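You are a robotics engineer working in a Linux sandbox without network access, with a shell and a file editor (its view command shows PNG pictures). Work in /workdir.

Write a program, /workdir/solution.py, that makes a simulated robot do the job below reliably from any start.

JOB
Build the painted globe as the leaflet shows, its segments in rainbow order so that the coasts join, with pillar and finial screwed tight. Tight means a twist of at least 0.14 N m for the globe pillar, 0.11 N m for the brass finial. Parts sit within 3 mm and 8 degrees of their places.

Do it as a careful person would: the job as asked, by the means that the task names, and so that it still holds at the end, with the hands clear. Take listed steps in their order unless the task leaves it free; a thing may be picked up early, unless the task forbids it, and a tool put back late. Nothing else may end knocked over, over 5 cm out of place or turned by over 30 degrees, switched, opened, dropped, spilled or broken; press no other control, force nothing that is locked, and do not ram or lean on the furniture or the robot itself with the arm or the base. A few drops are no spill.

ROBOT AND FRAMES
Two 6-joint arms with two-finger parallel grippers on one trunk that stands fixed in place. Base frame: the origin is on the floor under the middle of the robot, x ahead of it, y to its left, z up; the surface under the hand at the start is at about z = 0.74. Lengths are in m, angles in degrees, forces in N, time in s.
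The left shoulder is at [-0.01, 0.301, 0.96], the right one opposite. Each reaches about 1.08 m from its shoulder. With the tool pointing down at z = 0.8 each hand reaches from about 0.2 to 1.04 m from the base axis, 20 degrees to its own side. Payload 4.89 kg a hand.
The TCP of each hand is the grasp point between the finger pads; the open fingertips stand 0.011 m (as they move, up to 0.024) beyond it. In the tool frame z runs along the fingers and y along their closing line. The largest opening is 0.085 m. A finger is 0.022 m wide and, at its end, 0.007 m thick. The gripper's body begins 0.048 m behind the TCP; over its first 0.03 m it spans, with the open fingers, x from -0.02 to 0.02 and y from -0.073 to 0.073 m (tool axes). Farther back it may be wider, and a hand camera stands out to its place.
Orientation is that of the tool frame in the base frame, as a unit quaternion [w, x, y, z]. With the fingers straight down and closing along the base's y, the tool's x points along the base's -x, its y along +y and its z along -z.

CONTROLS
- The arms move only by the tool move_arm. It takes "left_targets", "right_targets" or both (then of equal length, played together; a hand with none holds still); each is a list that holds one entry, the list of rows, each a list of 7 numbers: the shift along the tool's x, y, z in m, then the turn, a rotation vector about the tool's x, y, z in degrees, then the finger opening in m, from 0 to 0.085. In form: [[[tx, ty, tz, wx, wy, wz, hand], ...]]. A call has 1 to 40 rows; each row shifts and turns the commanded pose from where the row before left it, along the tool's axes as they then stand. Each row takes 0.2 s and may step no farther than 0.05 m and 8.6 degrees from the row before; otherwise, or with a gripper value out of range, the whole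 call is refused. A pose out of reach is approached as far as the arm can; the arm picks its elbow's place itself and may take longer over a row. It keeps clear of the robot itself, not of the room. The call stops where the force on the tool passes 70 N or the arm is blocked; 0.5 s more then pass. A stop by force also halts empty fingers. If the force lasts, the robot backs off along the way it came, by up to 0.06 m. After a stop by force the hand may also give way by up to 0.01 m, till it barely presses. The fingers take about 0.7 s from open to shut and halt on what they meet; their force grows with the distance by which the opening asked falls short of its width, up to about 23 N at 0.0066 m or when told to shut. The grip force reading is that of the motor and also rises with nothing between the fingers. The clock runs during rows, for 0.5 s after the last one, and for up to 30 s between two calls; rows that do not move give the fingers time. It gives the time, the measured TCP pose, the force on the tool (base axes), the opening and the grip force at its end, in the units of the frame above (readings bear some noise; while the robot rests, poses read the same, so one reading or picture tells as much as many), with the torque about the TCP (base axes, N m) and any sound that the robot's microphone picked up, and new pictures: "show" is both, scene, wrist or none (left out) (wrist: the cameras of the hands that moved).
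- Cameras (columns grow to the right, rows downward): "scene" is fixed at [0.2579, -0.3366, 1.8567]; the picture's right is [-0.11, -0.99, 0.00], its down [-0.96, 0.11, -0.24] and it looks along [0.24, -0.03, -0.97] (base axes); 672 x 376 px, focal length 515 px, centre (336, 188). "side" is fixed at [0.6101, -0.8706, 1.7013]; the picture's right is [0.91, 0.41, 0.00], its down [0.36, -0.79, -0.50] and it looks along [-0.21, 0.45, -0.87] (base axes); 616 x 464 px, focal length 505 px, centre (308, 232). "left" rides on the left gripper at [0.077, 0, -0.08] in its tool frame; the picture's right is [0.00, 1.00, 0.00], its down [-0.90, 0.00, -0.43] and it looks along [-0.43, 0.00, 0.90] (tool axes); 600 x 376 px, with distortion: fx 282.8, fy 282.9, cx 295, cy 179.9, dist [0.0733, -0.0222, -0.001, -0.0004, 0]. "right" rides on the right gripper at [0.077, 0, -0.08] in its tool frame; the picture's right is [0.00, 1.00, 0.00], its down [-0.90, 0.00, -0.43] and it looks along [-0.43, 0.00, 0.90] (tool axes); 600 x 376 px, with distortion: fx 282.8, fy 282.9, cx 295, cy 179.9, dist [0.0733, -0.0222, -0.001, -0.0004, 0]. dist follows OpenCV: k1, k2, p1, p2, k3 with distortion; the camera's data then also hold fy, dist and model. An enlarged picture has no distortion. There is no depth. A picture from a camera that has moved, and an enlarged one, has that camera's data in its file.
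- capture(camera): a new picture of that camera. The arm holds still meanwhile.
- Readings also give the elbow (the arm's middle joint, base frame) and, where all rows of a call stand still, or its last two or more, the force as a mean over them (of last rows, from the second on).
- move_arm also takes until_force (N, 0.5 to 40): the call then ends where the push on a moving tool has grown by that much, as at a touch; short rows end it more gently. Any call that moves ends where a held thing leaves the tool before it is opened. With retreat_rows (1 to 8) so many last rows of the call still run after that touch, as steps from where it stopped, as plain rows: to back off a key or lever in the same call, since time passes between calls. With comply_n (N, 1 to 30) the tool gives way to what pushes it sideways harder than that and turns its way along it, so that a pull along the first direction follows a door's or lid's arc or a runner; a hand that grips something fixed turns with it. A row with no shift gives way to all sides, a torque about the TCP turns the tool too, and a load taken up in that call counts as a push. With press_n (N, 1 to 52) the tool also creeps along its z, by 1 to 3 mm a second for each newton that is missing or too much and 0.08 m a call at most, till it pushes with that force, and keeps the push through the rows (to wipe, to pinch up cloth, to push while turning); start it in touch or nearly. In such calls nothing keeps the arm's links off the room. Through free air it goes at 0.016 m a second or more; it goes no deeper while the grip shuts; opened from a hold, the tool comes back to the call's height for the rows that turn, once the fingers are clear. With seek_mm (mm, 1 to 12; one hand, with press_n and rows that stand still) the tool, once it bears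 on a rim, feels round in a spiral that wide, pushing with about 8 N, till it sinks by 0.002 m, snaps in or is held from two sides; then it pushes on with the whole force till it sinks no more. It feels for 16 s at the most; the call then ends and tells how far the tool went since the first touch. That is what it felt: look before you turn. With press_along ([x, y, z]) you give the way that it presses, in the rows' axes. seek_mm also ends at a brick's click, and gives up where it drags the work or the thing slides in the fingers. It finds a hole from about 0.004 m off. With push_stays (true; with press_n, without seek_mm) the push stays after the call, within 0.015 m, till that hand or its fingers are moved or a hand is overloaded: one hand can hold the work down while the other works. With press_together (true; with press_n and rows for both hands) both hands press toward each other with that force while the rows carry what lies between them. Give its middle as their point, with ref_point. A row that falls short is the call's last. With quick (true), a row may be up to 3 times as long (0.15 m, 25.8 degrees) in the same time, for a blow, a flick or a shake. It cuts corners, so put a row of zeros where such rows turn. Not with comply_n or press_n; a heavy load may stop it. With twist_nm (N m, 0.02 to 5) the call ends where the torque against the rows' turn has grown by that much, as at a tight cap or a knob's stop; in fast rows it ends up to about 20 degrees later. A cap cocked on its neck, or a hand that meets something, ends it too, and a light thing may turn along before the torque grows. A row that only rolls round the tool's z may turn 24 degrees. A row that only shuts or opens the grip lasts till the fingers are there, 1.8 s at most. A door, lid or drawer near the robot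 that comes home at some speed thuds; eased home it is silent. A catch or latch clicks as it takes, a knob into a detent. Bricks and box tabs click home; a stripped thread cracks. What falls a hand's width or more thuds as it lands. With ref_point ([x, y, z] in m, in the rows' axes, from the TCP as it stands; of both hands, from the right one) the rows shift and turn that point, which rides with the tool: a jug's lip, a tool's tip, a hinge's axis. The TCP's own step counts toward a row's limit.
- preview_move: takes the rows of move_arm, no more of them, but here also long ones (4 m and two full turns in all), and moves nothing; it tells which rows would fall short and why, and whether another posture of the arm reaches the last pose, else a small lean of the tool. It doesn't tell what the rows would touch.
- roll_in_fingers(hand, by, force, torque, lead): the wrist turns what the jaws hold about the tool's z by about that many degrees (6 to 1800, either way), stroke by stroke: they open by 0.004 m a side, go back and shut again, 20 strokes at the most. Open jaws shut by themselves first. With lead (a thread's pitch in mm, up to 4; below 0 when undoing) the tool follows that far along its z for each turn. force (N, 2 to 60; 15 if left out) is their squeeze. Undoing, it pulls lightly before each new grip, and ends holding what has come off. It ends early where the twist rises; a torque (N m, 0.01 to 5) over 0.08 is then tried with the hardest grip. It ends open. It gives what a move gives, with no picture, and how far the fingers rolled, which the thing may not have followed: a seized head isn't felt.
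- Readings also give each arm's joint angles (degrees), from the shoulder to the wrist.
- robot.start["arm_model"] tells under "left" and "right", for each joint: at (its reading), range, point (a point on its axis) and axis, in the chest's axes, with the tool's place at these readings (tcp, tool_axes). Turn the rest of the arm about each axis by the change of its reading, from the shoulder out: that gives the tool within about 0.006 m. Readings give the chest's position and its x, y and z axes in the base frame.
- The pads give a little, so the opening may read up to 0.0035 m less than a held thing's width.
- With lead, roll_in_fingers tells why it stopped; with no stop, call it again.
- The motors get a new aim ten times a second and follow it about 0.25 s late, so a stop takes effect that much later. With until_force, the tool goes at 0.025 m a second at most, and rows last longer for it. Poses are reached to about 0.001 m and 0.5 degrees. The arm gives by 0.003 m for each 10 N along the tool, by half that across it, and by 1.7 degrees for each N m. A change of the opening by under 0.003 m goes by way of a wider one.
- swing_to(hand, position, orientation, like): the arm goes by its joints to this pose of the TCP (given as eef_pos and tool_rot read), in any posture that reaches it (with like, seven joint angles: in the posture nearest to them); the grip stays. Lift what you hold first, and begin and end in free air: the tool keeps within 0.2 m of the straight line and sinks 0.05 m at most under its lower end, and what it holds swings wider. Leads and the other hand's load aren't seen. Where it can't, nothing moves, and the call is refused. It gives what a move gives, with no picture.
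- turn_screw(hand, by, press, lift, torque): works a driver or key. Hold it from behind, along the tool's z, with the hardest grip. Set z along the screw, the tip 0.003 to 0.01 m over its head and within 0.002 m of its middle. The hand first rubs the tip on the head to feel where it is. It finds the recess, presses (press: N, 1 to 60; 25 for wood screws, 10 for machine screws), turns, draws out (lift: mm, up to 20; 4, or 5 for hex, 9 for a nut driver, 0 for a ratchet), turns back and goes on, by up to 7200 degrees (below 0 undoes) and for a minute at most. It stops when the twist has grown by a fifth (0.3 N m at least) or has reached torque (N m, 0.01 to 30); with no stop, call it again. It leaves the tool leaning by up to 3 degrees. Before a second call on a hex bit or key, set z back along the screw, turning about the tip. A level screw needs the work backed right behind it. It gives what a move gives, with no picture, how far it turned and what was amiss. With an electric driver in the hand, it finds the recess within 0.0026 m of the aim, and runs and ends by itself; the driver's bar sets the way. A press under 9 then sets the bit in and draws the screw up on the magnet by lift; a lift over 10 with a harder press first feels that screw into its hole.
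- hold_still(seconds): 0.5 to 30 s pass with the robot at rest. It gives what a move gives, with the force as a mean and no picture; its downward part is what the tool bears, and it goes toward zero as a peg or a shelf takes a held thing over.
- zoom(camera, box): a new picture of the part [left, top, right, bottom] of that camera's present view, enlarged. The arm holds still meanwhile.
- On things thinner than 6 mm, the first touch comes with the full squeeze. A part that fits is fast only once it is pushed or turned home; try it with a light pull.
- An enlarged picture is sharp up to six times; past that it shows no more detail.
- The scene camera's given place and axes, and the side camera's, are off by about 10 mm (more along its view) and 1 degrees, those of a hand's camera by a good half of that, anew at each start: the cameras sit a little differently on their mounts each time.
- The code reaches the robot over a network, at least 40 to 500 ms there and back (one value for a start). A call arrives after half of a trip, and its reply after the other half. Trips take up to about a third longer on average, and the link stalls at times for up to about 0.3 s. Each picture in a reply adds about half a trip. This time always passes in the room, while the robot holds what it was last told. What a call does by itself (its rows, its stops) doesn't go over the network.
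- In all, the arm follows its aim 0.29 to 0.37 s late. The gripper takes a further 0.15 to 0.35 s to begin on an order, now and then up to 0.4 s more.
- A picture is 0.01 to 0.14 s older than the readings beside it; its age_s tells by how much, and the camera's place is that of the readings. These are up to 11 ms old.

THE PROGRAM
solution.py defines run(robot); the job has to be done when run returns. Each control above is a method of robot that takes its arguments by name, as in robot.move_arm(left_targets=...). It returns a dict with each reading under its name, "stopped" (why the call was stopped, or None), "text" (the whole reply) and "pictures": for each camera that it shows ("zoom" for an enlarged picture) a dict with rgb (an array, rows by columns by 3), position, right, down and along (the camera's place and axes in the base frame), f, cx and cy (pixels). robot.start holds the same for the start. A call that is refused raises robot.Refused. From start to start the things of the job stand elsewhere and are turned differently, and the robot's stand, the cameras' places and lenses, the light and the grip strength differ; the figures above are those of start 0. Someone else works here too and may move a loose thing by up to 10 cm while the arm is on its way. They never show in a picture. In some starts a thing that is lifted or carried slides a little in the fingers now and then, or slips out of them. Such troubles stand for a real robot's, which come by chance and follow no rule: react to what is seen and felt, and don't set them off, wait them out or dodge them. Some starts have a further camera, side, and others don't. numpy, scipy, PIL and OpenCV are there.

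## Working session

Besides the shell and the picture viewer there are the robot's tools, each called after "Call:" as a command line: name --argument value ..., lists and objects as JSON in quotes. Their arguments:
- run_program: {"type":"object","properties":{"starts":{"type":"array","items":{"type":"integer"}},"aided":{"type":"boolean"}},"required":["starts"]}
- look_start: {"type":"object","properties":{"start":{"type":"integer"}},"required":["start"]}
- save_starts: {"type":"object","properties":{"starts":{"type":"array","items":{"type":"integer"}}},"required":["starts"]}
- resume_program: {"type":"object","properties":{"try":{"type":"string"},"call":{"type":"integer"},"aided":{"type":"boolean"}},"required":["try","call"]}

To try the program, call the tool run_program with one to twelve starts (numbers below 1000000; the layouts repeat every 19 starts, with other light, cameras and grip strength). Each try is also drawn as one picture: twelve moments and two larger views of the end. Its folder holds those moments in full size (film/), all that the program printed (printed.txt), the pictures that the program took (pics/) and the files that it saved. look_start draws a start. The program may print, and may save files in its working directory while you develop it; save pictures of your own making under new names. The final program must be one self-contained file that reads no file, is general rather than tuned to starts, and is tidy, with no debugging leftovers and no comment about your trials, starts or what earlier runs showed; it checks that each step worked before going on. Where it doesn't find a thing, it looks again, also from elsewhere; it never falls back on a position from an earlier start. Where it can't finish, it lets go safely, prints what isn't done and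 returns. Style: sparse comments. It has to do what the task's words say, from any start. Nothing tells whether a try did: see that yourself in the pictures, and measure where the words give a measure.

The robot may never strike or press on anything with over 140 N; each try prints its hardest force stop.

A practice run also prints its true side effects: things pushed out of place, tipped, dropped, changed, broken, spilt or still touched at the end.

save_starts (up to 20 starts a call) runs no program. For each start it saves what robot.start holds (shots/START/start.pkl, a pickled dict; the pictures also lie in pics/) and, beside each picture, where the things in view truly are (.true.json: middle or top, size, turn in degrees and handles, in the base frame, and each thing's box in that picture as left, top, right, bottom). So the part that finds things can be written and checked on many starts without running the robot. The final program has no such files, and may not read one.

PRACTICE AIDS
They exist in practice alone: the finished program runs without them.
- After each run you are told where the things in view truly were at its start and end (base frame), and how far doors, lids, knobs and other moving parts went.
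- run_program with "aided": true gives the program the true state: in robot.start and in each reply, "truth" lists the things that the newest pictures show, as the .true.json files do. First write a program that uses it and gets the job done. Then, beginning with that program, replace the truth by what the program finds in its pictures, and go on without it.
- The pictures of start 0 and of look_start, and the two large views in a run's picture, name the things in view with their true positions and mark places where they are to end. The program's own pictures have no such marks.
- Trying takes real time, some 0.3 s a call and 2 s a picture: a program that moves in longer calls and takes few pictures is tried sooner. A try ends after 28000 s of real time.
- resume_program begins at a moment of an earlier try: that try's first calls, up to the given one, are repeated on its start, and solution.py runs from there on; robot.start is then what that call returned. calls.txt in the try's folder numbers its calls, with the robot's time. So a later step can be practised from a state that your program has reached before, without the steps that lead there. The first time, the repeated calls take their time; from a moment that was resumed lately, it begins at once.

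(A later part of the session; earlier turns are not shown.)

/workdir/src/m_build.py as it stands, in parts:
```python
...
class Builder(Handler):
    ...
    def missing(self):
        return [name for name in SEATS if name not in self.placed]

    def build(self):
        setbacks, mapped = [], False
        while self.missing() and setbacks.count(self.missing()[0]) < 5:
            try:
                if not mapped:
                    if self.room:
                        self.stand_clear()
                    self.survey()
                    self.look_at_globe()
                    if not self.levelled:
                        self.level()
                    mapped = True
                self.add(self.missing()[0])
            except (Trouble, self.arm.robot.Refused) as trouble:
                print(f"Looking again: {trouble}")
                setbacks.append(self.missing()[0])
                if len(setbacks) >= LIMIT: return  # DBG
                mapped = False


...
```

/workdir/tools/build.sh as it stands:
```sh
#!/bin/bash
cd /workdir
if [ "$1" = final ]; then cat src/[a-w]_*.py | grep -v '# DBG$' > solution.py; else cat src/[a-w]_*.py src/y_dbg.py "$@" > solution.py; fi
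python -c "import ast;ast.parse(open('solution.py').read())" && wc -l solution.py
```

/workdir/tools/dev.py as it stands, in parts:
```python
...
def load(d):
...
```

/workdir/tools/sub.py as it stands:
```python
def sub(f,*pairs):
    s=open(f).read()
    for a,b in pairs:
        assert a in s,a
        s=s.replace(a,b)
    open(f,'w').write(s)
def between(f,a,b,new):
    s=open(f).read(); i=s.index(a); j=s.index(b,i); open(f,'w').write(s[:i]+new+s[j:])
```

```bash
cd /workdir; python - <<'E'
import pickle
print([t['centre'] for t in pickle.load(open('runs/013_start55/log.pkl','rb'))[1] if 'board' in t['name']])
exec(open('tools/sub.py').read())
sub('src/m_build.py',("setbacks.count(self.missing()[0]) < 5","setbacks.count(self.missing()[0]) < 8"))
E
tools/build.sh final; cp solution.py /workdir/tools/final_v1.txt; python - <<'E'
import ast,re,collections
s=open('/workdir/solution.py').read(); t=ast.parse(s)
names=[n.name for n in ast.walk(t) if isinstance(n,(ast.FunctionDef,ast.ClassDef))]+[n.id for n in ast.walk(t) if isinstance(n,ast.Name) and isinstance(n.ctx,ast.Store)]+[n.attr for n in ast.walk(t) if isinstance(n,ast.Attribute) and isinstance(n.ctx,ast.Store)]
c=collections.Counter(re.findall(r'\w+',s)); print([n for n in set(names) if c[n]<2])
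for f in ast.walk(t):
    if isinstance(f,ast.FunctionDef):
        st={n.id for n in ast.walk(f) if isinstance(n,ast.Name) and isinstance(n.ctx,ast.Store)}|{a.arg for a in f.args.args}; ld={n.id for n in ast.walk(f) if isinstance(n,ast.Name) and isinstance(n.ctx,ast.Load)}
        if st-ld-{'_','self'}: print(f.name,st-ld-{'_','self'})
E
awk 'length>120' solution.py; grep -n "#" solution.py | grep -v -- "-----" | cut -c1-130
```

```text
[[0.483, -0.648, 0.749], [0.497, -0.15, 0.749]]
1806 solution.py
['__call__', '__matmul__', 'run']
100:# Each part has its origin in its bottom plane, on the axis of the cylinder by which it is held.
310:# Where each part sits in the finished globe, in the leaflet's order.
355:# Hue and saturation, each with its spread, in light that makes the table grey.
388:        # Overexposure clips red first: yellow then looks greenish, and wood pale yellow.
670:    # Each way to rest: tilt, roll, telling paint and where on the part that is (mm).
781:    # Limits that keep the elbow and the wrist off the shelves behind the right arm.
783:    # For each newton: how far a pressing tool creeps in a row, and how far the arm gives.
945:    # Parts that right themselves when they are let go with up to this lean.
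1023:        # For the low parts the hand may lean, to keep the wrist off the finished globe.
1047:        # Should a part fall there, it must neither hit other things nor leave the table.
1173:    # Camera place (x, y), heading and lean of a sweep over the table within reach.
1555:    # How far each part sinks over its stud, rod or key, and how much of that is thread.
1753:            # The rainbow starts on the key that leaves the last gap facing the robot.
```

Call:
run_program --starts '[100,101,102,103,104,105,106,107,108,109,110,111]'

```text
start 100: the program ran to its end; ended at 1974 s after 1086 calls; force stops 0; side effects: none; picture: runs/027_start100/film.png
truly, at the start (base frame, m): weighted globe foot middle [0.497, -0.35, 0.757], turned -90.0 degrees; south cap middle [0.37, -0.23, 0.793], turned -89.0 degrees; red globe segment middle [0.409, 0.014, 0.77], turned -19.0 degrees; orange globe segment middle [0.637, -0.421, 0.79], turned 97.0 degrees; yellow globe segment middle [0.369, -0.671, 0.79], turned -37.0 degrees; green globe segment middle [0.546, -0.204, 0.79], turned 42.0 degrees; teal globe segment middle [0.602, -0.527, 0.77], turned -13.0 degrees; blue globe segment middle [0.438, -0.119, 0.799], turned -169.0 degrees; purple globe segment middle [0.636, 0.04, 0.77], turned -179.0 degrees; pink globe segment middle [0.468, -0.612, 0.799], turned 86.0 degrees; north cap middle [0.408, -0.477, 0.761], turned -94.0 degrees; globe pillar middle [0.383, -0.33, 0.84], turned -125.0 degrees; brass finial middle [0.656, -0.271, 0.754], turned -38.0 degrees; drying board middle [0.476, -0.093, 0.749], turned -87.0 degrees; green tree wheel middle [0.512, 0.1, 0.748], turned -163.0 degrees; black spacer middle [0.442, 0.116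, 0.744], turned 170.0 degrees
truly, at the end (base frame, m): weighted globe foot middle [0.497, -0.348, 0.757], turned -95.0 degrees; south cap middle [0.497, -0.347, 0.855], turned -93.0 degrees; red globe segment middle [0.467, -0.375, 0.874], turned -137.0 degrees; orange globe segment middle [0.494, -0.387, 0.874], turned -92.0 degrees; yellow globe segment middle [0.523, -0.377, 0.874], turned -48.0 degrees; green globe segment middle [0.536, -0.35, 0.874], turned -3.0 degrees; teal globe segment middle [0.526, -0.321, 0.874], turned 42.0 degrees; blue globe segment middle [0.498, -0.308, 0.874], turned 87.0 degrees; purple globe segment middle [0.47, -0.318, 0.874], turned 133.0 degrees; pink globe segment middle [0.457, -0.345, 0.874], turned 178.0 degrees; north cap middle [0.497, -0.348, 0.931], turned -96.0 degrees; globe pillar middle [0.497, -0.348, 0.862], turned -122.0 degrees; brass finial middle [0.497, -0.348, 0.967], turned -33.0 degrees; leaflet middle [0.814, -0.242, 0.873], turned -82.0 degrees; drying board middle [0.476, -0.093, 0.749], turned -87.0 degrees
The pillar holds a twist of 0.22 N m.
Looking again: teal sits badly in the fingers
Looking again: teal was not found
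Looking again: the fingers missed teal
The finial holds a twist of 0.15 N m.
The globe is built.

start 101: the program ran to its end; ended at 1370 s after 724 calls; force stops 0; side effects: none; picture: runs/027_start101/film.png
truly, at the start (base frame, m): weighted globe foot middle [0.533, -0.295, 0.757], turned -88.0 degrees; south cap middle [0.468, -0.152, 0.793], turned -3.0 degrees; red globe segment middle [0.587, -0.144, 0.79], turned -117.0 degrees; orange globe segment middle [0.712, -0.269, 0.79], turned -180.0 degrees; yellow globe segment middle [0.466, -0.566, 0.799], turned 20.0 degrees; green globe segment middle [0.495, 0.022, 0.79], turned 31.0 degrees; teal globe segment middle [0.716, -0.364, 0.79], turned 94.0 degrees; blue globe segment middle [0.462, 0.088, 0.771], turned -133.0 degrees; purple globe segment middle [0.813, -0.03, 0.79], turned -46.0 degrees; pink globe segment middle [0.469, -0.652, 0.79], turned 83.0 degrees; north cap middle [0.434, -0.433, 0.761], turned -88.0 degrees; globe pillar middle [0.411, -0.267, 0.84], turned 103.0 degrees; brass finial middle [0.733, -0.454, 0.754], turned -81.0 degrees; drying board middle [0.547, -0.55, 0.749], turned -90.0 degrees; drying board middle [0.543, -0.037, 0.749], turned -92.0 degrees; black spacer middle [0.491, 0.131, 0.744], turned -145.0 degrees
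truly, at the end (base frame, m): weighted globe foot middle [0.534, -0.297, 0.757], turned -92.0 degrees; south cap middle [0.533, -0.297, 0.855], turned -5.0 degrees; red globe segment middle [0.503, -0.322, 0.874], turned -141.0 degrees; orange globe segment middle [0.529, -0.337, 0.874], turned -95.0 degrees; yellow globe segment middle [0.559, -0.328, 0.874], turned -50.0 degrees; green globe segment middle [0.573, -0.301, 0.874], turned -5.0 degrees; teal globe segment middle [0.564, -0.272, 0.874], turned 39.0 degrees; blue globe segment middle [0.537, -0.258, 0.874], turned 84.0 degrees; purple globe segment middle [0.509, -0.266, 0.874], turned 129.0 degrees; pink globe segment middle [0.493, -0.293, 0.874], turned 175.0 degrees; north cap middle [0.533, -0.297, 0.931], turned -89.0 degrees; globe pillar middle [0.534, -0.297, 0.862], turned 102.0 degrees; brass finial middle [0.534, -0.297, 0.966], turned -77.0 degrees; leaflet middle [0.885, -0.309, 0.873], turned -85.0 degrees; drying board middle [0.547, -0.55, 0.749], turned -90.0 degrees
The pillar holds a twist of 0.21 N m.
The finial holds a twist of 0.15 N m.
The globe is built.

start 102: the program ran to its end; ended at 1798 s after 859 calls; force stops 0; side effects: none; picture: runs/027_start102/film.png
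truly, at the start (base frame, m): weighted globe foot middle [0.559, -0.247, 0.757], turned 144.0 degrees; south cap middle [0.399, -0.134, 0.793], turned -85.0 degrees; red globe segment middle [0.51, 0.094, 0.79], turned 142.0 degrees; orange globe segment middle [0.673, -0.419, 0.79], turned -38.0 degrees; yellow globe segment middle [0.343, -0.533, 0.799], turned -169.0 degrees; green globe segment middle [0.519, -0.022, 0.799], turned -91.0 degrees; teal globe segment middle [0.76, -0.441, 0.79], turned -87.0 degrees; blue globe segment middle [0.348, 0.068, 0.79], turned -46.0 degrees; purple globe segment middle [0.554, -0.133, 0.755], turned 33.0 degrees; pink globe segment middle [0.4, -0.626, 0.79], turned -116.0 degrees; north cap middle [0.396, -0.359, 0.761], turned -89.0 degrees; globe pillar middle [0.603, 0.103, 0.84], turned 18.0 degrees; brass finial middle [0.39, -0.225, 0.754], turned 22.0 degrees; drying board middle [0.497, -0.5, 0.749], turned -90.0 degrees; drying board middle [0.478, -0.018, 0.749], turned -91.0 degrees; leaflet middle [0.806, -0.143, 0.873], turned -95.0 degrees
truly, at the end (base frame, m): weighted globe foot middle [0.56, -0.248, 0.757], turned 138.0 degrees; south cap middle [0.56, -0.248, 0.855], turned -89.0 degrees; red globe segment middle [0.533, -0.277, 0.874], turned -134.0 degrees; orange globe segment middle [0.561, -0.288, 0.874], turned -88.0 degrees; yellow globe segment middle [0.589, -0.276, 0.874], turned -43.0 degrees; green globe segment middle [0.6, -0.248, 0.874], turned 1.0 degrees; teal globe segment middle [0.588, -0.22, 0.874], turned 46.0 degrees; blue globe segment middle [0.559, -0.209, 0.874], turned 91.0 degrees; purple globe segment middle [0.531, -0.221, 0.874], turned 137.0 degrees; pink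 globe segment middle [0.52, -0.249, 0.874], turned -179.0 degrees; north cap middle [0.56, -0.248, 0.931], turned -75.0 degrees; globe pillar middle [0.56, -0.248, 0.862], turned 21.0 degrees; brass finial middle [0.56, -0.248, 0.967], turned 29.0 degrees; drying board middle [0.497, -0.5, 0.749], turned -90.0 degrees
The pillar holds a twist of 0.20 N m.
Looking again: purple slipped out of the fingers
The finial holds a twist of 0.15 N m.
The globe is built.

start 103: the program ran to its end; ended at 1831 s after 924 calls; force stops 0; side effects: none; picture: runs/027_start103/film.png
truly, at the start (base frame, m): weighted globe foot middle [0.497, -0.35, 0.757], turned -90.0 degrees; south cap middle [0.397, -0.23, 0.793], turned -90.0 degrees; red globe segment middle [0.493, -0.014, 0.79], turned -144.0 degrees; orange globe segment middle [0.588, -0.486, 0.77], turned -67.0 degrees; yellow globe segment middle [0.659, -0.397, 0.771], turned 144.0 degrees; green globe segment middle [0.362, -0.353, 0.79], turned -56.0 degrees; teal globe segment middle [0.494, -0.683, 0.79], turned 134.0 degrees; blue globe segment middle [0.464, -0.126, 0.799], turned 111.0 degrees; purple globe segment middle [0.707, -0.079, 0.79], turned -63.0 degrees; pink globe segment middle [0.385, -0.714, 0.79], turned 83.0 degrees; north cap middle [0.394, -0.489, 0.761], turned -89.0 degrees; globe pillar middle [0.604, -0.279, 0.84], turned -77.0 degrees; brass finial middle [0.53, -0.219, 0.754], turned 42.0 degrees; drying board middle [0.497, -0.6, 0.749], turned -90.0 degrees; green tree wheel middle [0.512, 0.1, 0.748], turned -163.0 degrees; drying board middle [0.497, -0.1, 0.749], turned -90.0 degrees
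truly, at the end (base frame, m): weighted globe foot middle [0.494, -0.354, 0.757], turned -104.0 degrees; south cap middle [0.494, -0.354, 0.855], turned -93.0 degrees; red globe segment middle [0.464, -0.381, 0.874], turned -138.0 degrees; orange globe segment middle [0.491, -0.394, 0.874], turned -93.0 degrees; yellow globe segment middle [0.52, -0.384, 0.874], turned -47.0 degrees; green globe segment middle [0.533, -0.356, 0.874], turned -3.0 degrees; teal globe segment middle [0.523, -0.328, 0.874], turned 43.0 degrees; blue globe segment middle [0.495, -0.315, 0.874], turned 87.0 degrees; purple globe segment middle [0.467, -0.325, 0.874], turned 132.0 degrees; pink globe segment middle [0.454, -0.353, 0.874], turned 177.0 degrees; north cap middle [0.493, -0.354, 0.931], turned -99.0 degrees; globe pillar middle [0.494, -0.354, 0.862], turned -81.0 degrees; brass finial middle [0.494, -0.354, 0.967], turned 49.0 degrees; drying board middle [0.497, -0.6, 0.749], turned -90.0 degrees
The pillar holds a twist of 0.22 N m.
Looking again: orange slipped out of the fingers
Looking again: green slipped out of the fingers
The finial holds a twist of 0.18 N m.
The globe is built.

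start 104: the program ran to its end; ended at 1343 s after 783 calls; force stops 0; side effects: none; picture: runs/027_start104/film.png
truly, at the start (base frame, m): weighted globe foot middle [0.578, -0.286, 0.757], turned -112.0 degrees; south cap middle [0.397, -0.213, 0.793], turned -8.0 degrees; red globe segment middle [0.572, 0.114, 0.755], turned 159.0 degrees; orange globe segment middle [0.633, -0.462, 0.799], turned 61.0 degrees; yellow globe segment middle [0.556, -0.604, 0.79], turned 86.0 degrees; green globe segment middle [0.354, 0.121, 0.79], turned 166.0 degrees; teal globe segment middle [0.373, -0.648, 0.79], turned 100.0 degrees; blue globe segment middle [0.411, -0.101, 0.79], turned 173.0 degrees; purple globe segment middle [0.53, -0.096, 0.77], turned -23.0 degrees; pink globe segment middle [0.466, -0.606, 0.79], turned 73.0 degrees; north cap middle [0.411, -0.35, 0.761], turned -87.0 degrees; globe pillar middle [0.63, -0.117, 0.84], turned 160.0 degrees; brass finial middle [0.498, -0.12, 0.754], turned 72.0 degrees; drying board middle [0.497, 0.0, 0.749], turned -90.0 degrees; drying board middle [0.511, -0.49, 0.749], turned -92.0 degrees; black spacer middle [0.427, 0.18, 0.744], turned -180.0 degrees
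truly, at the end (base frame, m): weighted globe foot middle [0.576, -0.288, 0.757], turned -123.0 degrees; south cap middle [0.576, -0.289, 0.855], turned -9.0 degrees; red globe segment middle [0.544, -0.312, 0.874], turned -145.0 degrees; orange globe segment middle [0.569, -0.328, 0.874], turned -99.0 degrees; yellow globe segment middle [0.599, -0.321, 0.874], turned -54.0 degrees; green globe segment middle [0.615, -0.295, 0.874], turned -10.0 degrees; teal globe segment middle [0.608, -0.266, 0.874], turned 36.0 degrees; blue globe segment middle [0.583, -0.25, 0.874], turned 81.0 degrees; purple globe segment middle [0.553, -0.257, 0.874], turned 125.0 degrees; pink globe segment middle [0.536, -0.282, 0.874], turned 170.0 degrees; north cap middle [0.576, -0.288, 0.931], turned -87.0 degrees; globe pillar middle [0.576, -0.288, 0.862], turned 157.0 degrees; brass finial middle [0.576, -0.288, 0.967], turned 83.0 degrees; leaflet middle [0.817, -0.307, 0.873], turned -92.0 degrees; drying board middle [0.511, -0.49, 0.749], turned -92.0 degrees
The pillar holds a twist of 0.22 N m.
The finial holds a twist of 0.15 N m.
The globe is built.

start 105: the program ran to its end; ended at 1361 s after 850 calls; force stops 0; side effects: none; picture: runs/027_start105/film.png
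truly, at the start (base frame, m): weighted globe foot middle [0.497, -0.25, 0.757], turned -90.0 degrees; south cap middle [0.398, -0.111, 0.793], turned -91.0 degrees; red globe segment middle [0.486, 0.031, 0.799], turned -79.0 degrees; orange globe segment middle [0.509, -0.463, 0.799], turned -20.0 degrees; yellow globe segment middle [0.343, -0.519, 0.799], turned -82.0 degrees; green globe segment middle [0.598, -0.09, 0.779], turned 159.0 degrees; teal globe segment middle [0.438, -0.632, 0.79], turned 143.0 degrees; blue globe segment middle [0.337, 0.15, 0.77], turned -152.0 degrees; purple globe segment middle [0.651, 0.087, 0.755], turned -9.0 degrees; pink globe segment middle [0.625, -0.253, 0.79], turned -51.0 degrees; north cap middle [0.373, -0.367, 0.761], turned -92.0 degrees; globe pillar middle [0.575, -0.134, 0.84], turned 132.0 degrees; brass finial middle [0.654, -0.414, 0.754], turned 33.0 degrees; drying board middle [0.497, -0.5, 0.749], turned -90.0 degrees; drying board middle [0.506, 0.015, 0.749], turned -97.0 degrees; green tree wheel middle [0.512, 0.2, 0.748], turned -163.0 degrees
truly, at the end (base frame, m): weighted globe foot middle [0.498, -0.249, 0.757], turned -91.0 degrees; south cap middle [0.498, -0.249, 0.855], turned -92.0 degrees; red globe segment middle [0.469, -0.277, 0.874], turned -137.0 degrees; orange globe segment middle [0.497, -0.289, 0.874], turned -92.0 degrees; yellow globe segment middle [0.525, -0.279, 0.874], turned -47.0 degrees; green globe segment middle [0.537, -0.251, 0.874], turned -2.0 degrees; teal globe segment middle [0.527, -0.223, 0.874], turned 43.0 degrees; blue globe segment middle [0.499, -0.21, 0.874], turned 88.0 degrees; purple globe segment middle [0.471, -0.221, 0.874], turned 133.0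 degrees; pink globe segment middle [0.458, -0.248, 0.874], turned 178.0 degrees; north cap middle [0.497, -0.25, 0.931], turned -92.0 degrees; globe pillar middle [0.498, -0.249, 0.862], turned 135.0 degrees; brass finial middle [0.498, -0.249, 0.967], turned 43.0 degrees; leaflet middle [0.796, -0.271, 0.873], turned -90.0 degrees; drying board middle [0.497, -0.5, 0.749], turned -90.0 degrees; red hill wheel middle [0.497, 0.48, 0.748], turned -146.0 degrees
The pillar holds a twist of 0.20 N m.
The finial holds a twist of 0.18 N m.
The globe is built.

start 106: the program ran to its end; ended at 1279 s after 745 calls; force stops 0; side effects: none; picture: runs/027_start106/film.png
truly, at the start (base frame, m): weighted globe foot middle [0.454, -0.263, 0.757], turned -95.0 degrees; south cap middle [0.34, -0.119, 0.793], turned -87.0 degrees; red globe segment middle [0.368, 0.102, 0.79], turned 89.0 degrees; orange globe segment middle [0.625, -0.596, 0.79], turned 73.0 degrees; yellow globe segment middle [0.507, -0.405, 0.79], turned -75.0 degrees; green globe segment middle [0.542, -0.127, 0.79], turned -176.0 degrees; teal globe segment middle [0.394, -0.612, 0.79], turned -179.0 degrees; blue globe segment middle [0.561, 0.087, 0.79], turned -34.0 degrees; purple globe segment middle [0.512, -0.035, 0.799], turned -81.0 degrees; pink globe segment middle [0.415, -0.398, 0.79], turned -124.0 degrees; north cap middle [0.309, -0.271, 0.761], turned -93.0 degrees; globe pillar middle [0.442, -0.131, 0.84], turned -59.0 degrees; brass finial middle [0.564, -0.332, 0.754], turned 83.0 degrees; drying board middle [0.441, -0.003, 0.749], turned -90.0 degrees; drying board middle [0.447, -0.5, 0.749], turned -90.0 degrees; leaflet middle [0.757, -0.27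, 0.873], turned -96.0 degrees
truly, at the end (base frame, m): weighted globe foot middle [0.455, -0.264, 0.757], turned -96.0 degrees; south cap middle [0.455, -0.264, 0.855], turned -90.0 degrees; red globe segment middle [0.427, -0.292, 0.874], turned -136.0 degrees; orange globe segment middle [0.455, -0.304, 0.874], turned -91.0 degrees; yellow globe segment middle [0.483, -0.292, 0.874], turned -45.0 degrees; green globe segment middle [0.495, -0.265, 0.874], turned 0.0 degrees; teal globe segment middle [0.484, -0.237, 0.874], turned 44.0 degrees; blue globe segment middle [0.455, -0.225, 0.874], turned 89.0 degrees; purple globe segment middle [0.428, -0.236, 0.874], turned 134.0 degrees; pink globe segment middle [0.416, -0.264, 0.874], turned 180.0 degrees; north cap middle [0.455, -0.264, 0.931], turned -98.0 degrees; globe pillar middle [0.455, -0.264, 0.862], turned -50.0 degrees; brass finial middle [0.455, -0.264, 0.967], turned 82.0 degrees; leaflet middle [0.757, -0.27, 0.873], turned -96.0 degrees; drying board middle [0.447, -0.5, 0.749], turned -90.0 degrees
The pillar holds a twist of 0.18 N m.
The finial holds a twist of 0.16 N m.
The globe is built.

start 107: the program ran to its end; ended at 1193 s after 685 calls; force stops 0; side effects: none; picture: runs/027_start107/film.png
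truly, at the start (base frame, m): weighted globe foot middle [0.547, -0.35, 0.757], turned -90.0 degrees; south cap middle [0.447, -0.23, 0.793], turned -90.0 degrees; red globe segment middle [0.436, -0.118, 0.799], turned -10.0 degrees; orange globe segment middle [0.459, -0.673, 0.79], turned 147.0 degrees; yellow globe segment middle [0.425, -0.366, 0.79], turned 84.0 degrees; green globe segment middle [0.557, 0.008, 0.755], turned 7.0 degrees; teal globe segment middle [0.658, -0.403, 0.79], turned 4.0 degrees; blue globe segment middle [0.501, 0.001, 0.79], turned 60.0 degrees; purple globe segment middle [0.665, -0.222, 0.79], turned -173.0 degrees; pink globe segment middle [0.717, -0.689, 0.79], turned -21.0 degrees; north cap middle [0.456, -0.481, 0.761], turned -92.0 degrees; globe pillar middle [0.547, -0.195, 0.84], turned -18.0 degrees; brass finial middle [0.711, -0.307, 0.754], turned 41.0 degrees; green tree wheel middle [0.562, 0.1, 0.748], turned -163.0 degrees; drying board middle [0.547, -0.1, 0.749], turned -90.0 degrees; black spacer middle [0.477, 0.08, 0.744], turned -180.0 degrees
truly, at the end (base frame, m): weighted globe foot middle [0.548, -0.35, 0.757], turned -91.0 degrees; south cap middle [0.548, -0.35, 0.855], turned -93.0 degrees; red globe segment middle [0.518, -0.376, 0.874], turned -138.0 degrees; orange globe segment middle [0.545, -0.389, 0.874], turned -93.0 degrees; yellow globe segment middle [0.574, -0.379, 0.874], turned -49.0 degrees; green globe segment middle [0.587, -0.352, 0.874], turned -3.0 degrees; teal globe segment middle [0.578, -0.323, 0.874], turned 42.0 degrees; blue globe segment middle [0.55, -0.31, 0.874], turned 87.0 degrees; purple globe segment middle [0.522, -0.32, 0.874], turned 131.0 degrees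; pink globe segment middle [0.508, -0.347, 0.874], turned 176.0 degrees; north cap middle [0.548, -0.35, 0.931], turned -93.0 degrees; globe pillar middle [0.548, -0.35, 0.862], turned -8.0 degrees; brass finial middle [0.548, -0.35, 0.967], turned 48.0 degrees; drying board middle [0.547, -0.6, 0.749], turned -90.0 degrees
The pillar holds a twist of 0.18 N m.
The finial holds a twist of 0.15 N m.
The globe is built.

start 108: the program ran to its end; ended at 1214 s after 697 calls; force stops 0; side effects: none; picture: runs/027_start108/film.png
truly, at the start (base frame, m): weighted globe foot middle [0.606, -0.261, 0.757], turned 67.0 degrees; south cap middle [0.43, -0.18, 0.793], turned -78.0 degrees; red globe segment middle [0.449, 0.059, 0.79], turned -162.0 degrees; orange globe segment middle [0.513, -0.669, 0.79], turned -164.0 degrees; yellow globe segment middle [0.445, -0.301, 0.79], turned -169.0 degrees; green globe segment middle [0.641, -0.121, 0.79], turned 93.0 degrees; teal globe segment middle [0.686, -0.574, 0.799], turned 23.0 degrees; blue globe segment middle [0.782, -0.03, 0.79], turned -60.0 degrees; purple globe segment middle [0.549, 0.045, 0.79], turned -125.0 degrees; pink globe segment middle [0.443, -0.576, 0.799], turned 29.0 degrees; north cap middle [0.443, -0.427, 0.761], turned -96.0 degrees; globe pillar middle [0.574, -0.466, 0.84], turned -71.0 degrees; brass finial middle [0.6, -0.409, 0.754], turned -76.0 degrees; drying board middle [0.547, -0.05, 0.749], turned -90.0 degrees; green tree wheel middle [0.562, 0.15, 0.748], turned -163.0 degrees; black spacer middle [0.477, 0.13, 0.744], turned 180.0 degrees
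truly, at the end (base frame, m): weighted globe foot middle [0.604, -0.267, 0.757], turned 40.0 degrees; south cap middle [0.604, -0.268, 0.855], turned -80.0 degrees; red globe segment middle [0.581, -0.301, 0.874], turned -125.0 degrees; orange globe segment middle [0.61, -0.306, 0.874], turned -80.0 degrees; yellow globe segment middle [0.636, -0.291, 0.874], turned -35.0 degrees; green globe segment middle [0.643, -0.261, 0.874], turned 10.0 degrees; teal globe segment middle [0.626, -0.235, 0.874], turned 55.0 degrees; blue globe segment middle [0.597, -0.229, 0.874], turned 100.0 degrees; purple globe segment middle [0.571, -0.245, 0.874], turned 145.0 degrees; pink globe segment middle [0.564, -0.275, 0.874], turned -170.0 degrees; north cap middle [0.603, -0.267, 0.931], turned -98.0 degrees; globe pillar middle [0.604, -0.267, 0.862], turned -96.0 degrees; brass finial middle [0.604, -0.267, 0.966], turned -78.0 degrees; drying board middle [0.547, -0.05, 0.749], turned -90.0 degrees
The pillar holds a twist of 0.22 N m.
The finial holds a twist of 0.18 N m.
The globe is built.

start 109: the program ran to its end; ended at 2732 s after 1442 calls; force stops 0; side effects: none; picture: runs/027_start109/film.png
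truly, at the start (base frame, m): weighted globe foot middle [0.547, -0.3, 0.757], turned -90.0 degrees; south cap middle [0.439, -0.168, 0.793], turned -87.0 degrees; red globe segment middle [0.457, -0.04, 0.799], turned 149.0 degrees; orange globe segment middle [0.559, -0.468, 0.79], turned 2.0 degrees; yellow globe segment middle [0.41, -0.293, 0.79], turned 131.0 degrees; green globe segment middle [0.644, -0.179, 0.79], turned -44.0 degrees; teal globe segment middle [0.425, -0.615, 0.799], turned 25.0 degrees; blue globe segment middle [0.468, 0.058, 0.79], turned 59.0 degrees; purple globe segment middle [0.789, -0.006, 0.79], turned -132.0 degrees; pink globe segment middle [0.668, -0.296, 0.79], turned -112.0 degrees; north cap middle [0.441, -0.46, 0.761], turned -99.0 degrees; globe pillar middle [0.567, -0.183, 0.84], turned -88.0 degrees; brass finial middle [0.609, -0.404, 0.754], turned 96.0 degrees; drying board middle [0.547, -0.05, 0.749], turned -90.0 degrees; drying board middle [0.575, -0.592, 0.749], turned -93.0 degrees; black spacer middle [0.477, 0.13, 0.744], turned -180.0 degrees
truly, at the end (base frame, m): weighted globe foot middle [0.537, -0.303, 0.757], turned -109.0 degrees; south cap middle [0.537, -0.303, 0.855], turned -97.0 degrees; red globe segment middle [0.505, -0.328, 0.874], turned -141.0 degrees; orange globe segment middle [0.532, -0.343, 0.874], turned -96.0 degrees; yellow globe segment middle [0.561, -0.334, 0.874], turned -51.0 degrees; green globe segment middle [0.576, -0.308, 0.874], turned -7.0 degrees; teal globe segment middle [0.568, -0.279, 0.874], turned 38.0 degrees; blue globe segment middle [0.542, -0.264, 0.874], turned 83.0 degrees; purple globe segment middle [0.512, -0.272, 0.874], turned 128.0 degrees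; pink globe segment middle [0.497, -0.299, 0.874], turned 173.0 degrees; north cap middle [0.537, -0.303, 0.931], turned -101.0 degrees; globe pillar middle [0.537, -0.303, 0.862], turned -98.0 degrees; brass finial middle [0.647, -0.49, 0.752], turned 83.0 degrees; drying board middle [0.575, -0.592, 0.749], turned -93.0 degrees; leaflet middle [0.83, -0.297, 0.873], turned -92.0 degrees
The pillar holds a twist of 0.19 N m.
Looking again: orange slipped out of the fingers
Looking again: orange is not where it was
Looking again: finial is not on its thread
Looking again: finial is not on the globe
Looking again: finial was not found
Looking again: finial was not found
Looking again: finial was not found
Looking again: finial was not found
Looking again: finial is not where it was
Looking again: finial is not where it was
Not done: finial

start 110: the program ran to its end; ended at 1255 s after 767 calls; force stops 0; side effects: none; picture: runs/027_start110/film.png
truly, at the start (base frame, m): weighted globe foot middle [0.516, -0.314, 0.757], turned -95.0 degrees; south cap middle [0.371, -0.31, 0.793], turned 77.0 degrees; red globe segment middle [0.599, -0.013, 0.79], turned -159.0 degrees; orange globe segment middle [0.629, -0.335, 0.79], turned 3.0 degrees; yellow globe segment middle [0.6, -0.624, 0.799], turned -97.0 degrees; green globe segment middle [0.472, -0.185, 0.79], turned 79.0 degrees; teal globe segment middle [0.524, -0.725, 0.79], turned 115.0 degrees; blue globe segment middle [0.496, 0.011, 0.79], turned -119.0 degrees; purple globe segment middle [0.415, 0.002, 0.79], turned -88.0 degrees; pink globe segment middle [0.394, -0.712, 0.79], turned 154.0 degrees; north cap middle [0.41, -0.469, 0.761], turned -109.0 degrees; globe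 pillar middle [0.539, -0.438, 0.84], turned 155.0 degrees; brass finial middle [0.641, -0.695, 0.754], turned 154.0 degrees; drying board middle [0.497, -0.1, 0.749], turned -90.0 degrees; green tree wheel middle [0.512, 0.1, 0.748], turned -163.0 degrees; drying board middle [0.497, -0.6, 0.749], turned -90.0 degrees
truly, at the end (base frame, m): weighted globe foot middle [0.513, -0.32, 0.757], turned -108.0 degrees; south cap middle [0.513, -0.32, 0.855], turned 73.0 degrees; red globe segment middle [0.477, -0.339, 0.874], turned -152.0 degrees; orange globe segment middle [0.501, -0.358, 0.874], turned -107.0 degrees; yellow globe segment middle [0.531, -0.356, 0.874], turned -62.0 degrees; green globe segment middle [0.551, -0.332, 0.874], turned -18.0 degrees; teal globe segment middle [0.548, -0.302, 0.874], turned 28.0 degrees; blue globe segment middle [0.525, -0.282, 0.874], turned 73.0 degrees; purple globe segment middle [0.494, -0.285, 0.874], turned 117.0 degrees; pink globe segment middle [0.475, -0.308, 0.874], turned 162.0 degrees; north cap middle [0.513, -0.32, 0.931], turned -100.0 degrees; globe pillar middle [0.513, -0.32, 0.862], turned 151.0 degrees; brass finial middle [0.513, -0.32, 0.967], turned 156.0 degrees; leaflet middle [0.814, -0.372, 0.873], turned -100.0 degrees; drying board middle [0.497, -0.6, 0.749], turned -90.0 degrees; lighthouse tower middle [0.558, 0.734, 0.762], turned -175.0 degrees
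The pillar holds a twist of 0.20 N m.
Looking again: purple has been moved
The finial holds a twist of 0.17 N m.
The globe is built.

start 111: the program ran to its end; ended at 1407 s after 808 calls; force stops 0; side effects: none; picture: runs/027_start111/film.png
truly, at the start (base frame, m): weighted globe foot middle [0.588, -0.432, 0.757], turned -178.0 degrees; south cap middle [0.438, -0.165, 0.793], turned -89.0 degrees; red globe segment middle [0.536, 0.058, 0.79], turned 173.0 degrees; orange globe segment middle [0.763, -0.612, 0.79], turned -157.0 degrees; yellow globe segment middle [0.431, -0.643, 0.771], turned -111.0 degrees; green globe segment middle [0.552, -0.136, 0.776], turned -116.0 degrees; teal globe segment middle [0.513, -0.674, 0.79], turned -10.0 degrees; blue globe segment middle [0.47, -0.056, 0.799], turned 72.0 degrees; purple globe segment middle [0.604, -0.242, 0.79], turned -76.0 degrees; pink globe segment middle [0.502, -0.312, 0.79], turned -146.0 degrees; north cap middle [0.441, -0.424, 0.761], turned -88.0 degrees; globe pillar middle [0.701, -0.321, 0.84], turned -61.0 degrees; brass finial middle [0.538, -0.168, 0.754], turned 38.0 degrees; drying board middle [0.547, -0.05, 0.749], turned -90.0 degrees; drying board middle [0.547, -0.55, 0.749], turned -90.0 degrees; black spacer middle [0.477, 0.13, 0.744], turned 180.0 degrees
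truly, at the end (base frame, m): weighted globe foot middle [0.581, -0.435, 0.757], turned 168.0 degrees; south cap middle [0.58, -0.436, 0.855], turned -93.0 degrees; red globe segment middle [0.55, -0.462, 0.874], turned -138.0 degrees; orange globe segment middle [0.578, -0.476, 0.874], turned -93.0 degrees; yellow globe segment middle [0.607, -0.466, 0.874], turned -48.0 degrees; green globe segment middle [0.62, -0.438, 0.874], turned -3.0 degrees; teal globe segment middle [0.61, -0.41, 0.874], turned 42.0 degrees; blue globe segment middle [0.583, -0.396, 0.874], turned 86.0 degrees; purple globe segment middle [0.554, -0.406, 0.874], turned 131.0 degrees; pink globe segment middle [0.54, -0.433, 0.874], turned 176.0 degrees; north cap middle [0.58, -0.435, 0.931], turned -89.0 degrees; globe pillar middle [0.581, -0.435, 0.862], turned -66.0 degrees; brass finial middle [0.581, -0.435, 0.967], turned 40.0 degrees; drying board middle [0.547, -0.55, 0.749], turned -90.0 degrees
Looking again: the foot's stud is not where it was seen
The pillar holds a twist of 0.21 N m.
The finial holds a twist of 0.15 N m.
The globe is built.
```

```bash
cd /workdir; ls; ls runs | tail -15; cat runs/027_start109/printed.txt; wc -l solution.py; cmp solution.py tools/final_v1.txt && echo same
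```

```text
o.png
pics
runs
shots
solution.py
src
start0
t14.py
tools
v
026_start81
026_start84
026_start93
027_start100
027_start101
027_start102
027_start103
027_start104
027_start105
027_start106
027_start107
027_start108
027_start109
027_start110
027_start111
The pillar holds a twist of 0.19 N m.
Looking again: orange slipped out of the fingers
Looking again: orange is not where it was
Looking again: finial is not on its thread
Looking again: finial is not on the globe
Looking again: finial was not found
Looking again: finial was not found
Looking again: finial was not found
Looking again: finial was not found
Looking again: finial is not where it was
Looking again: finial is not where it was
Not done: finial
1806 solution.py
same
```

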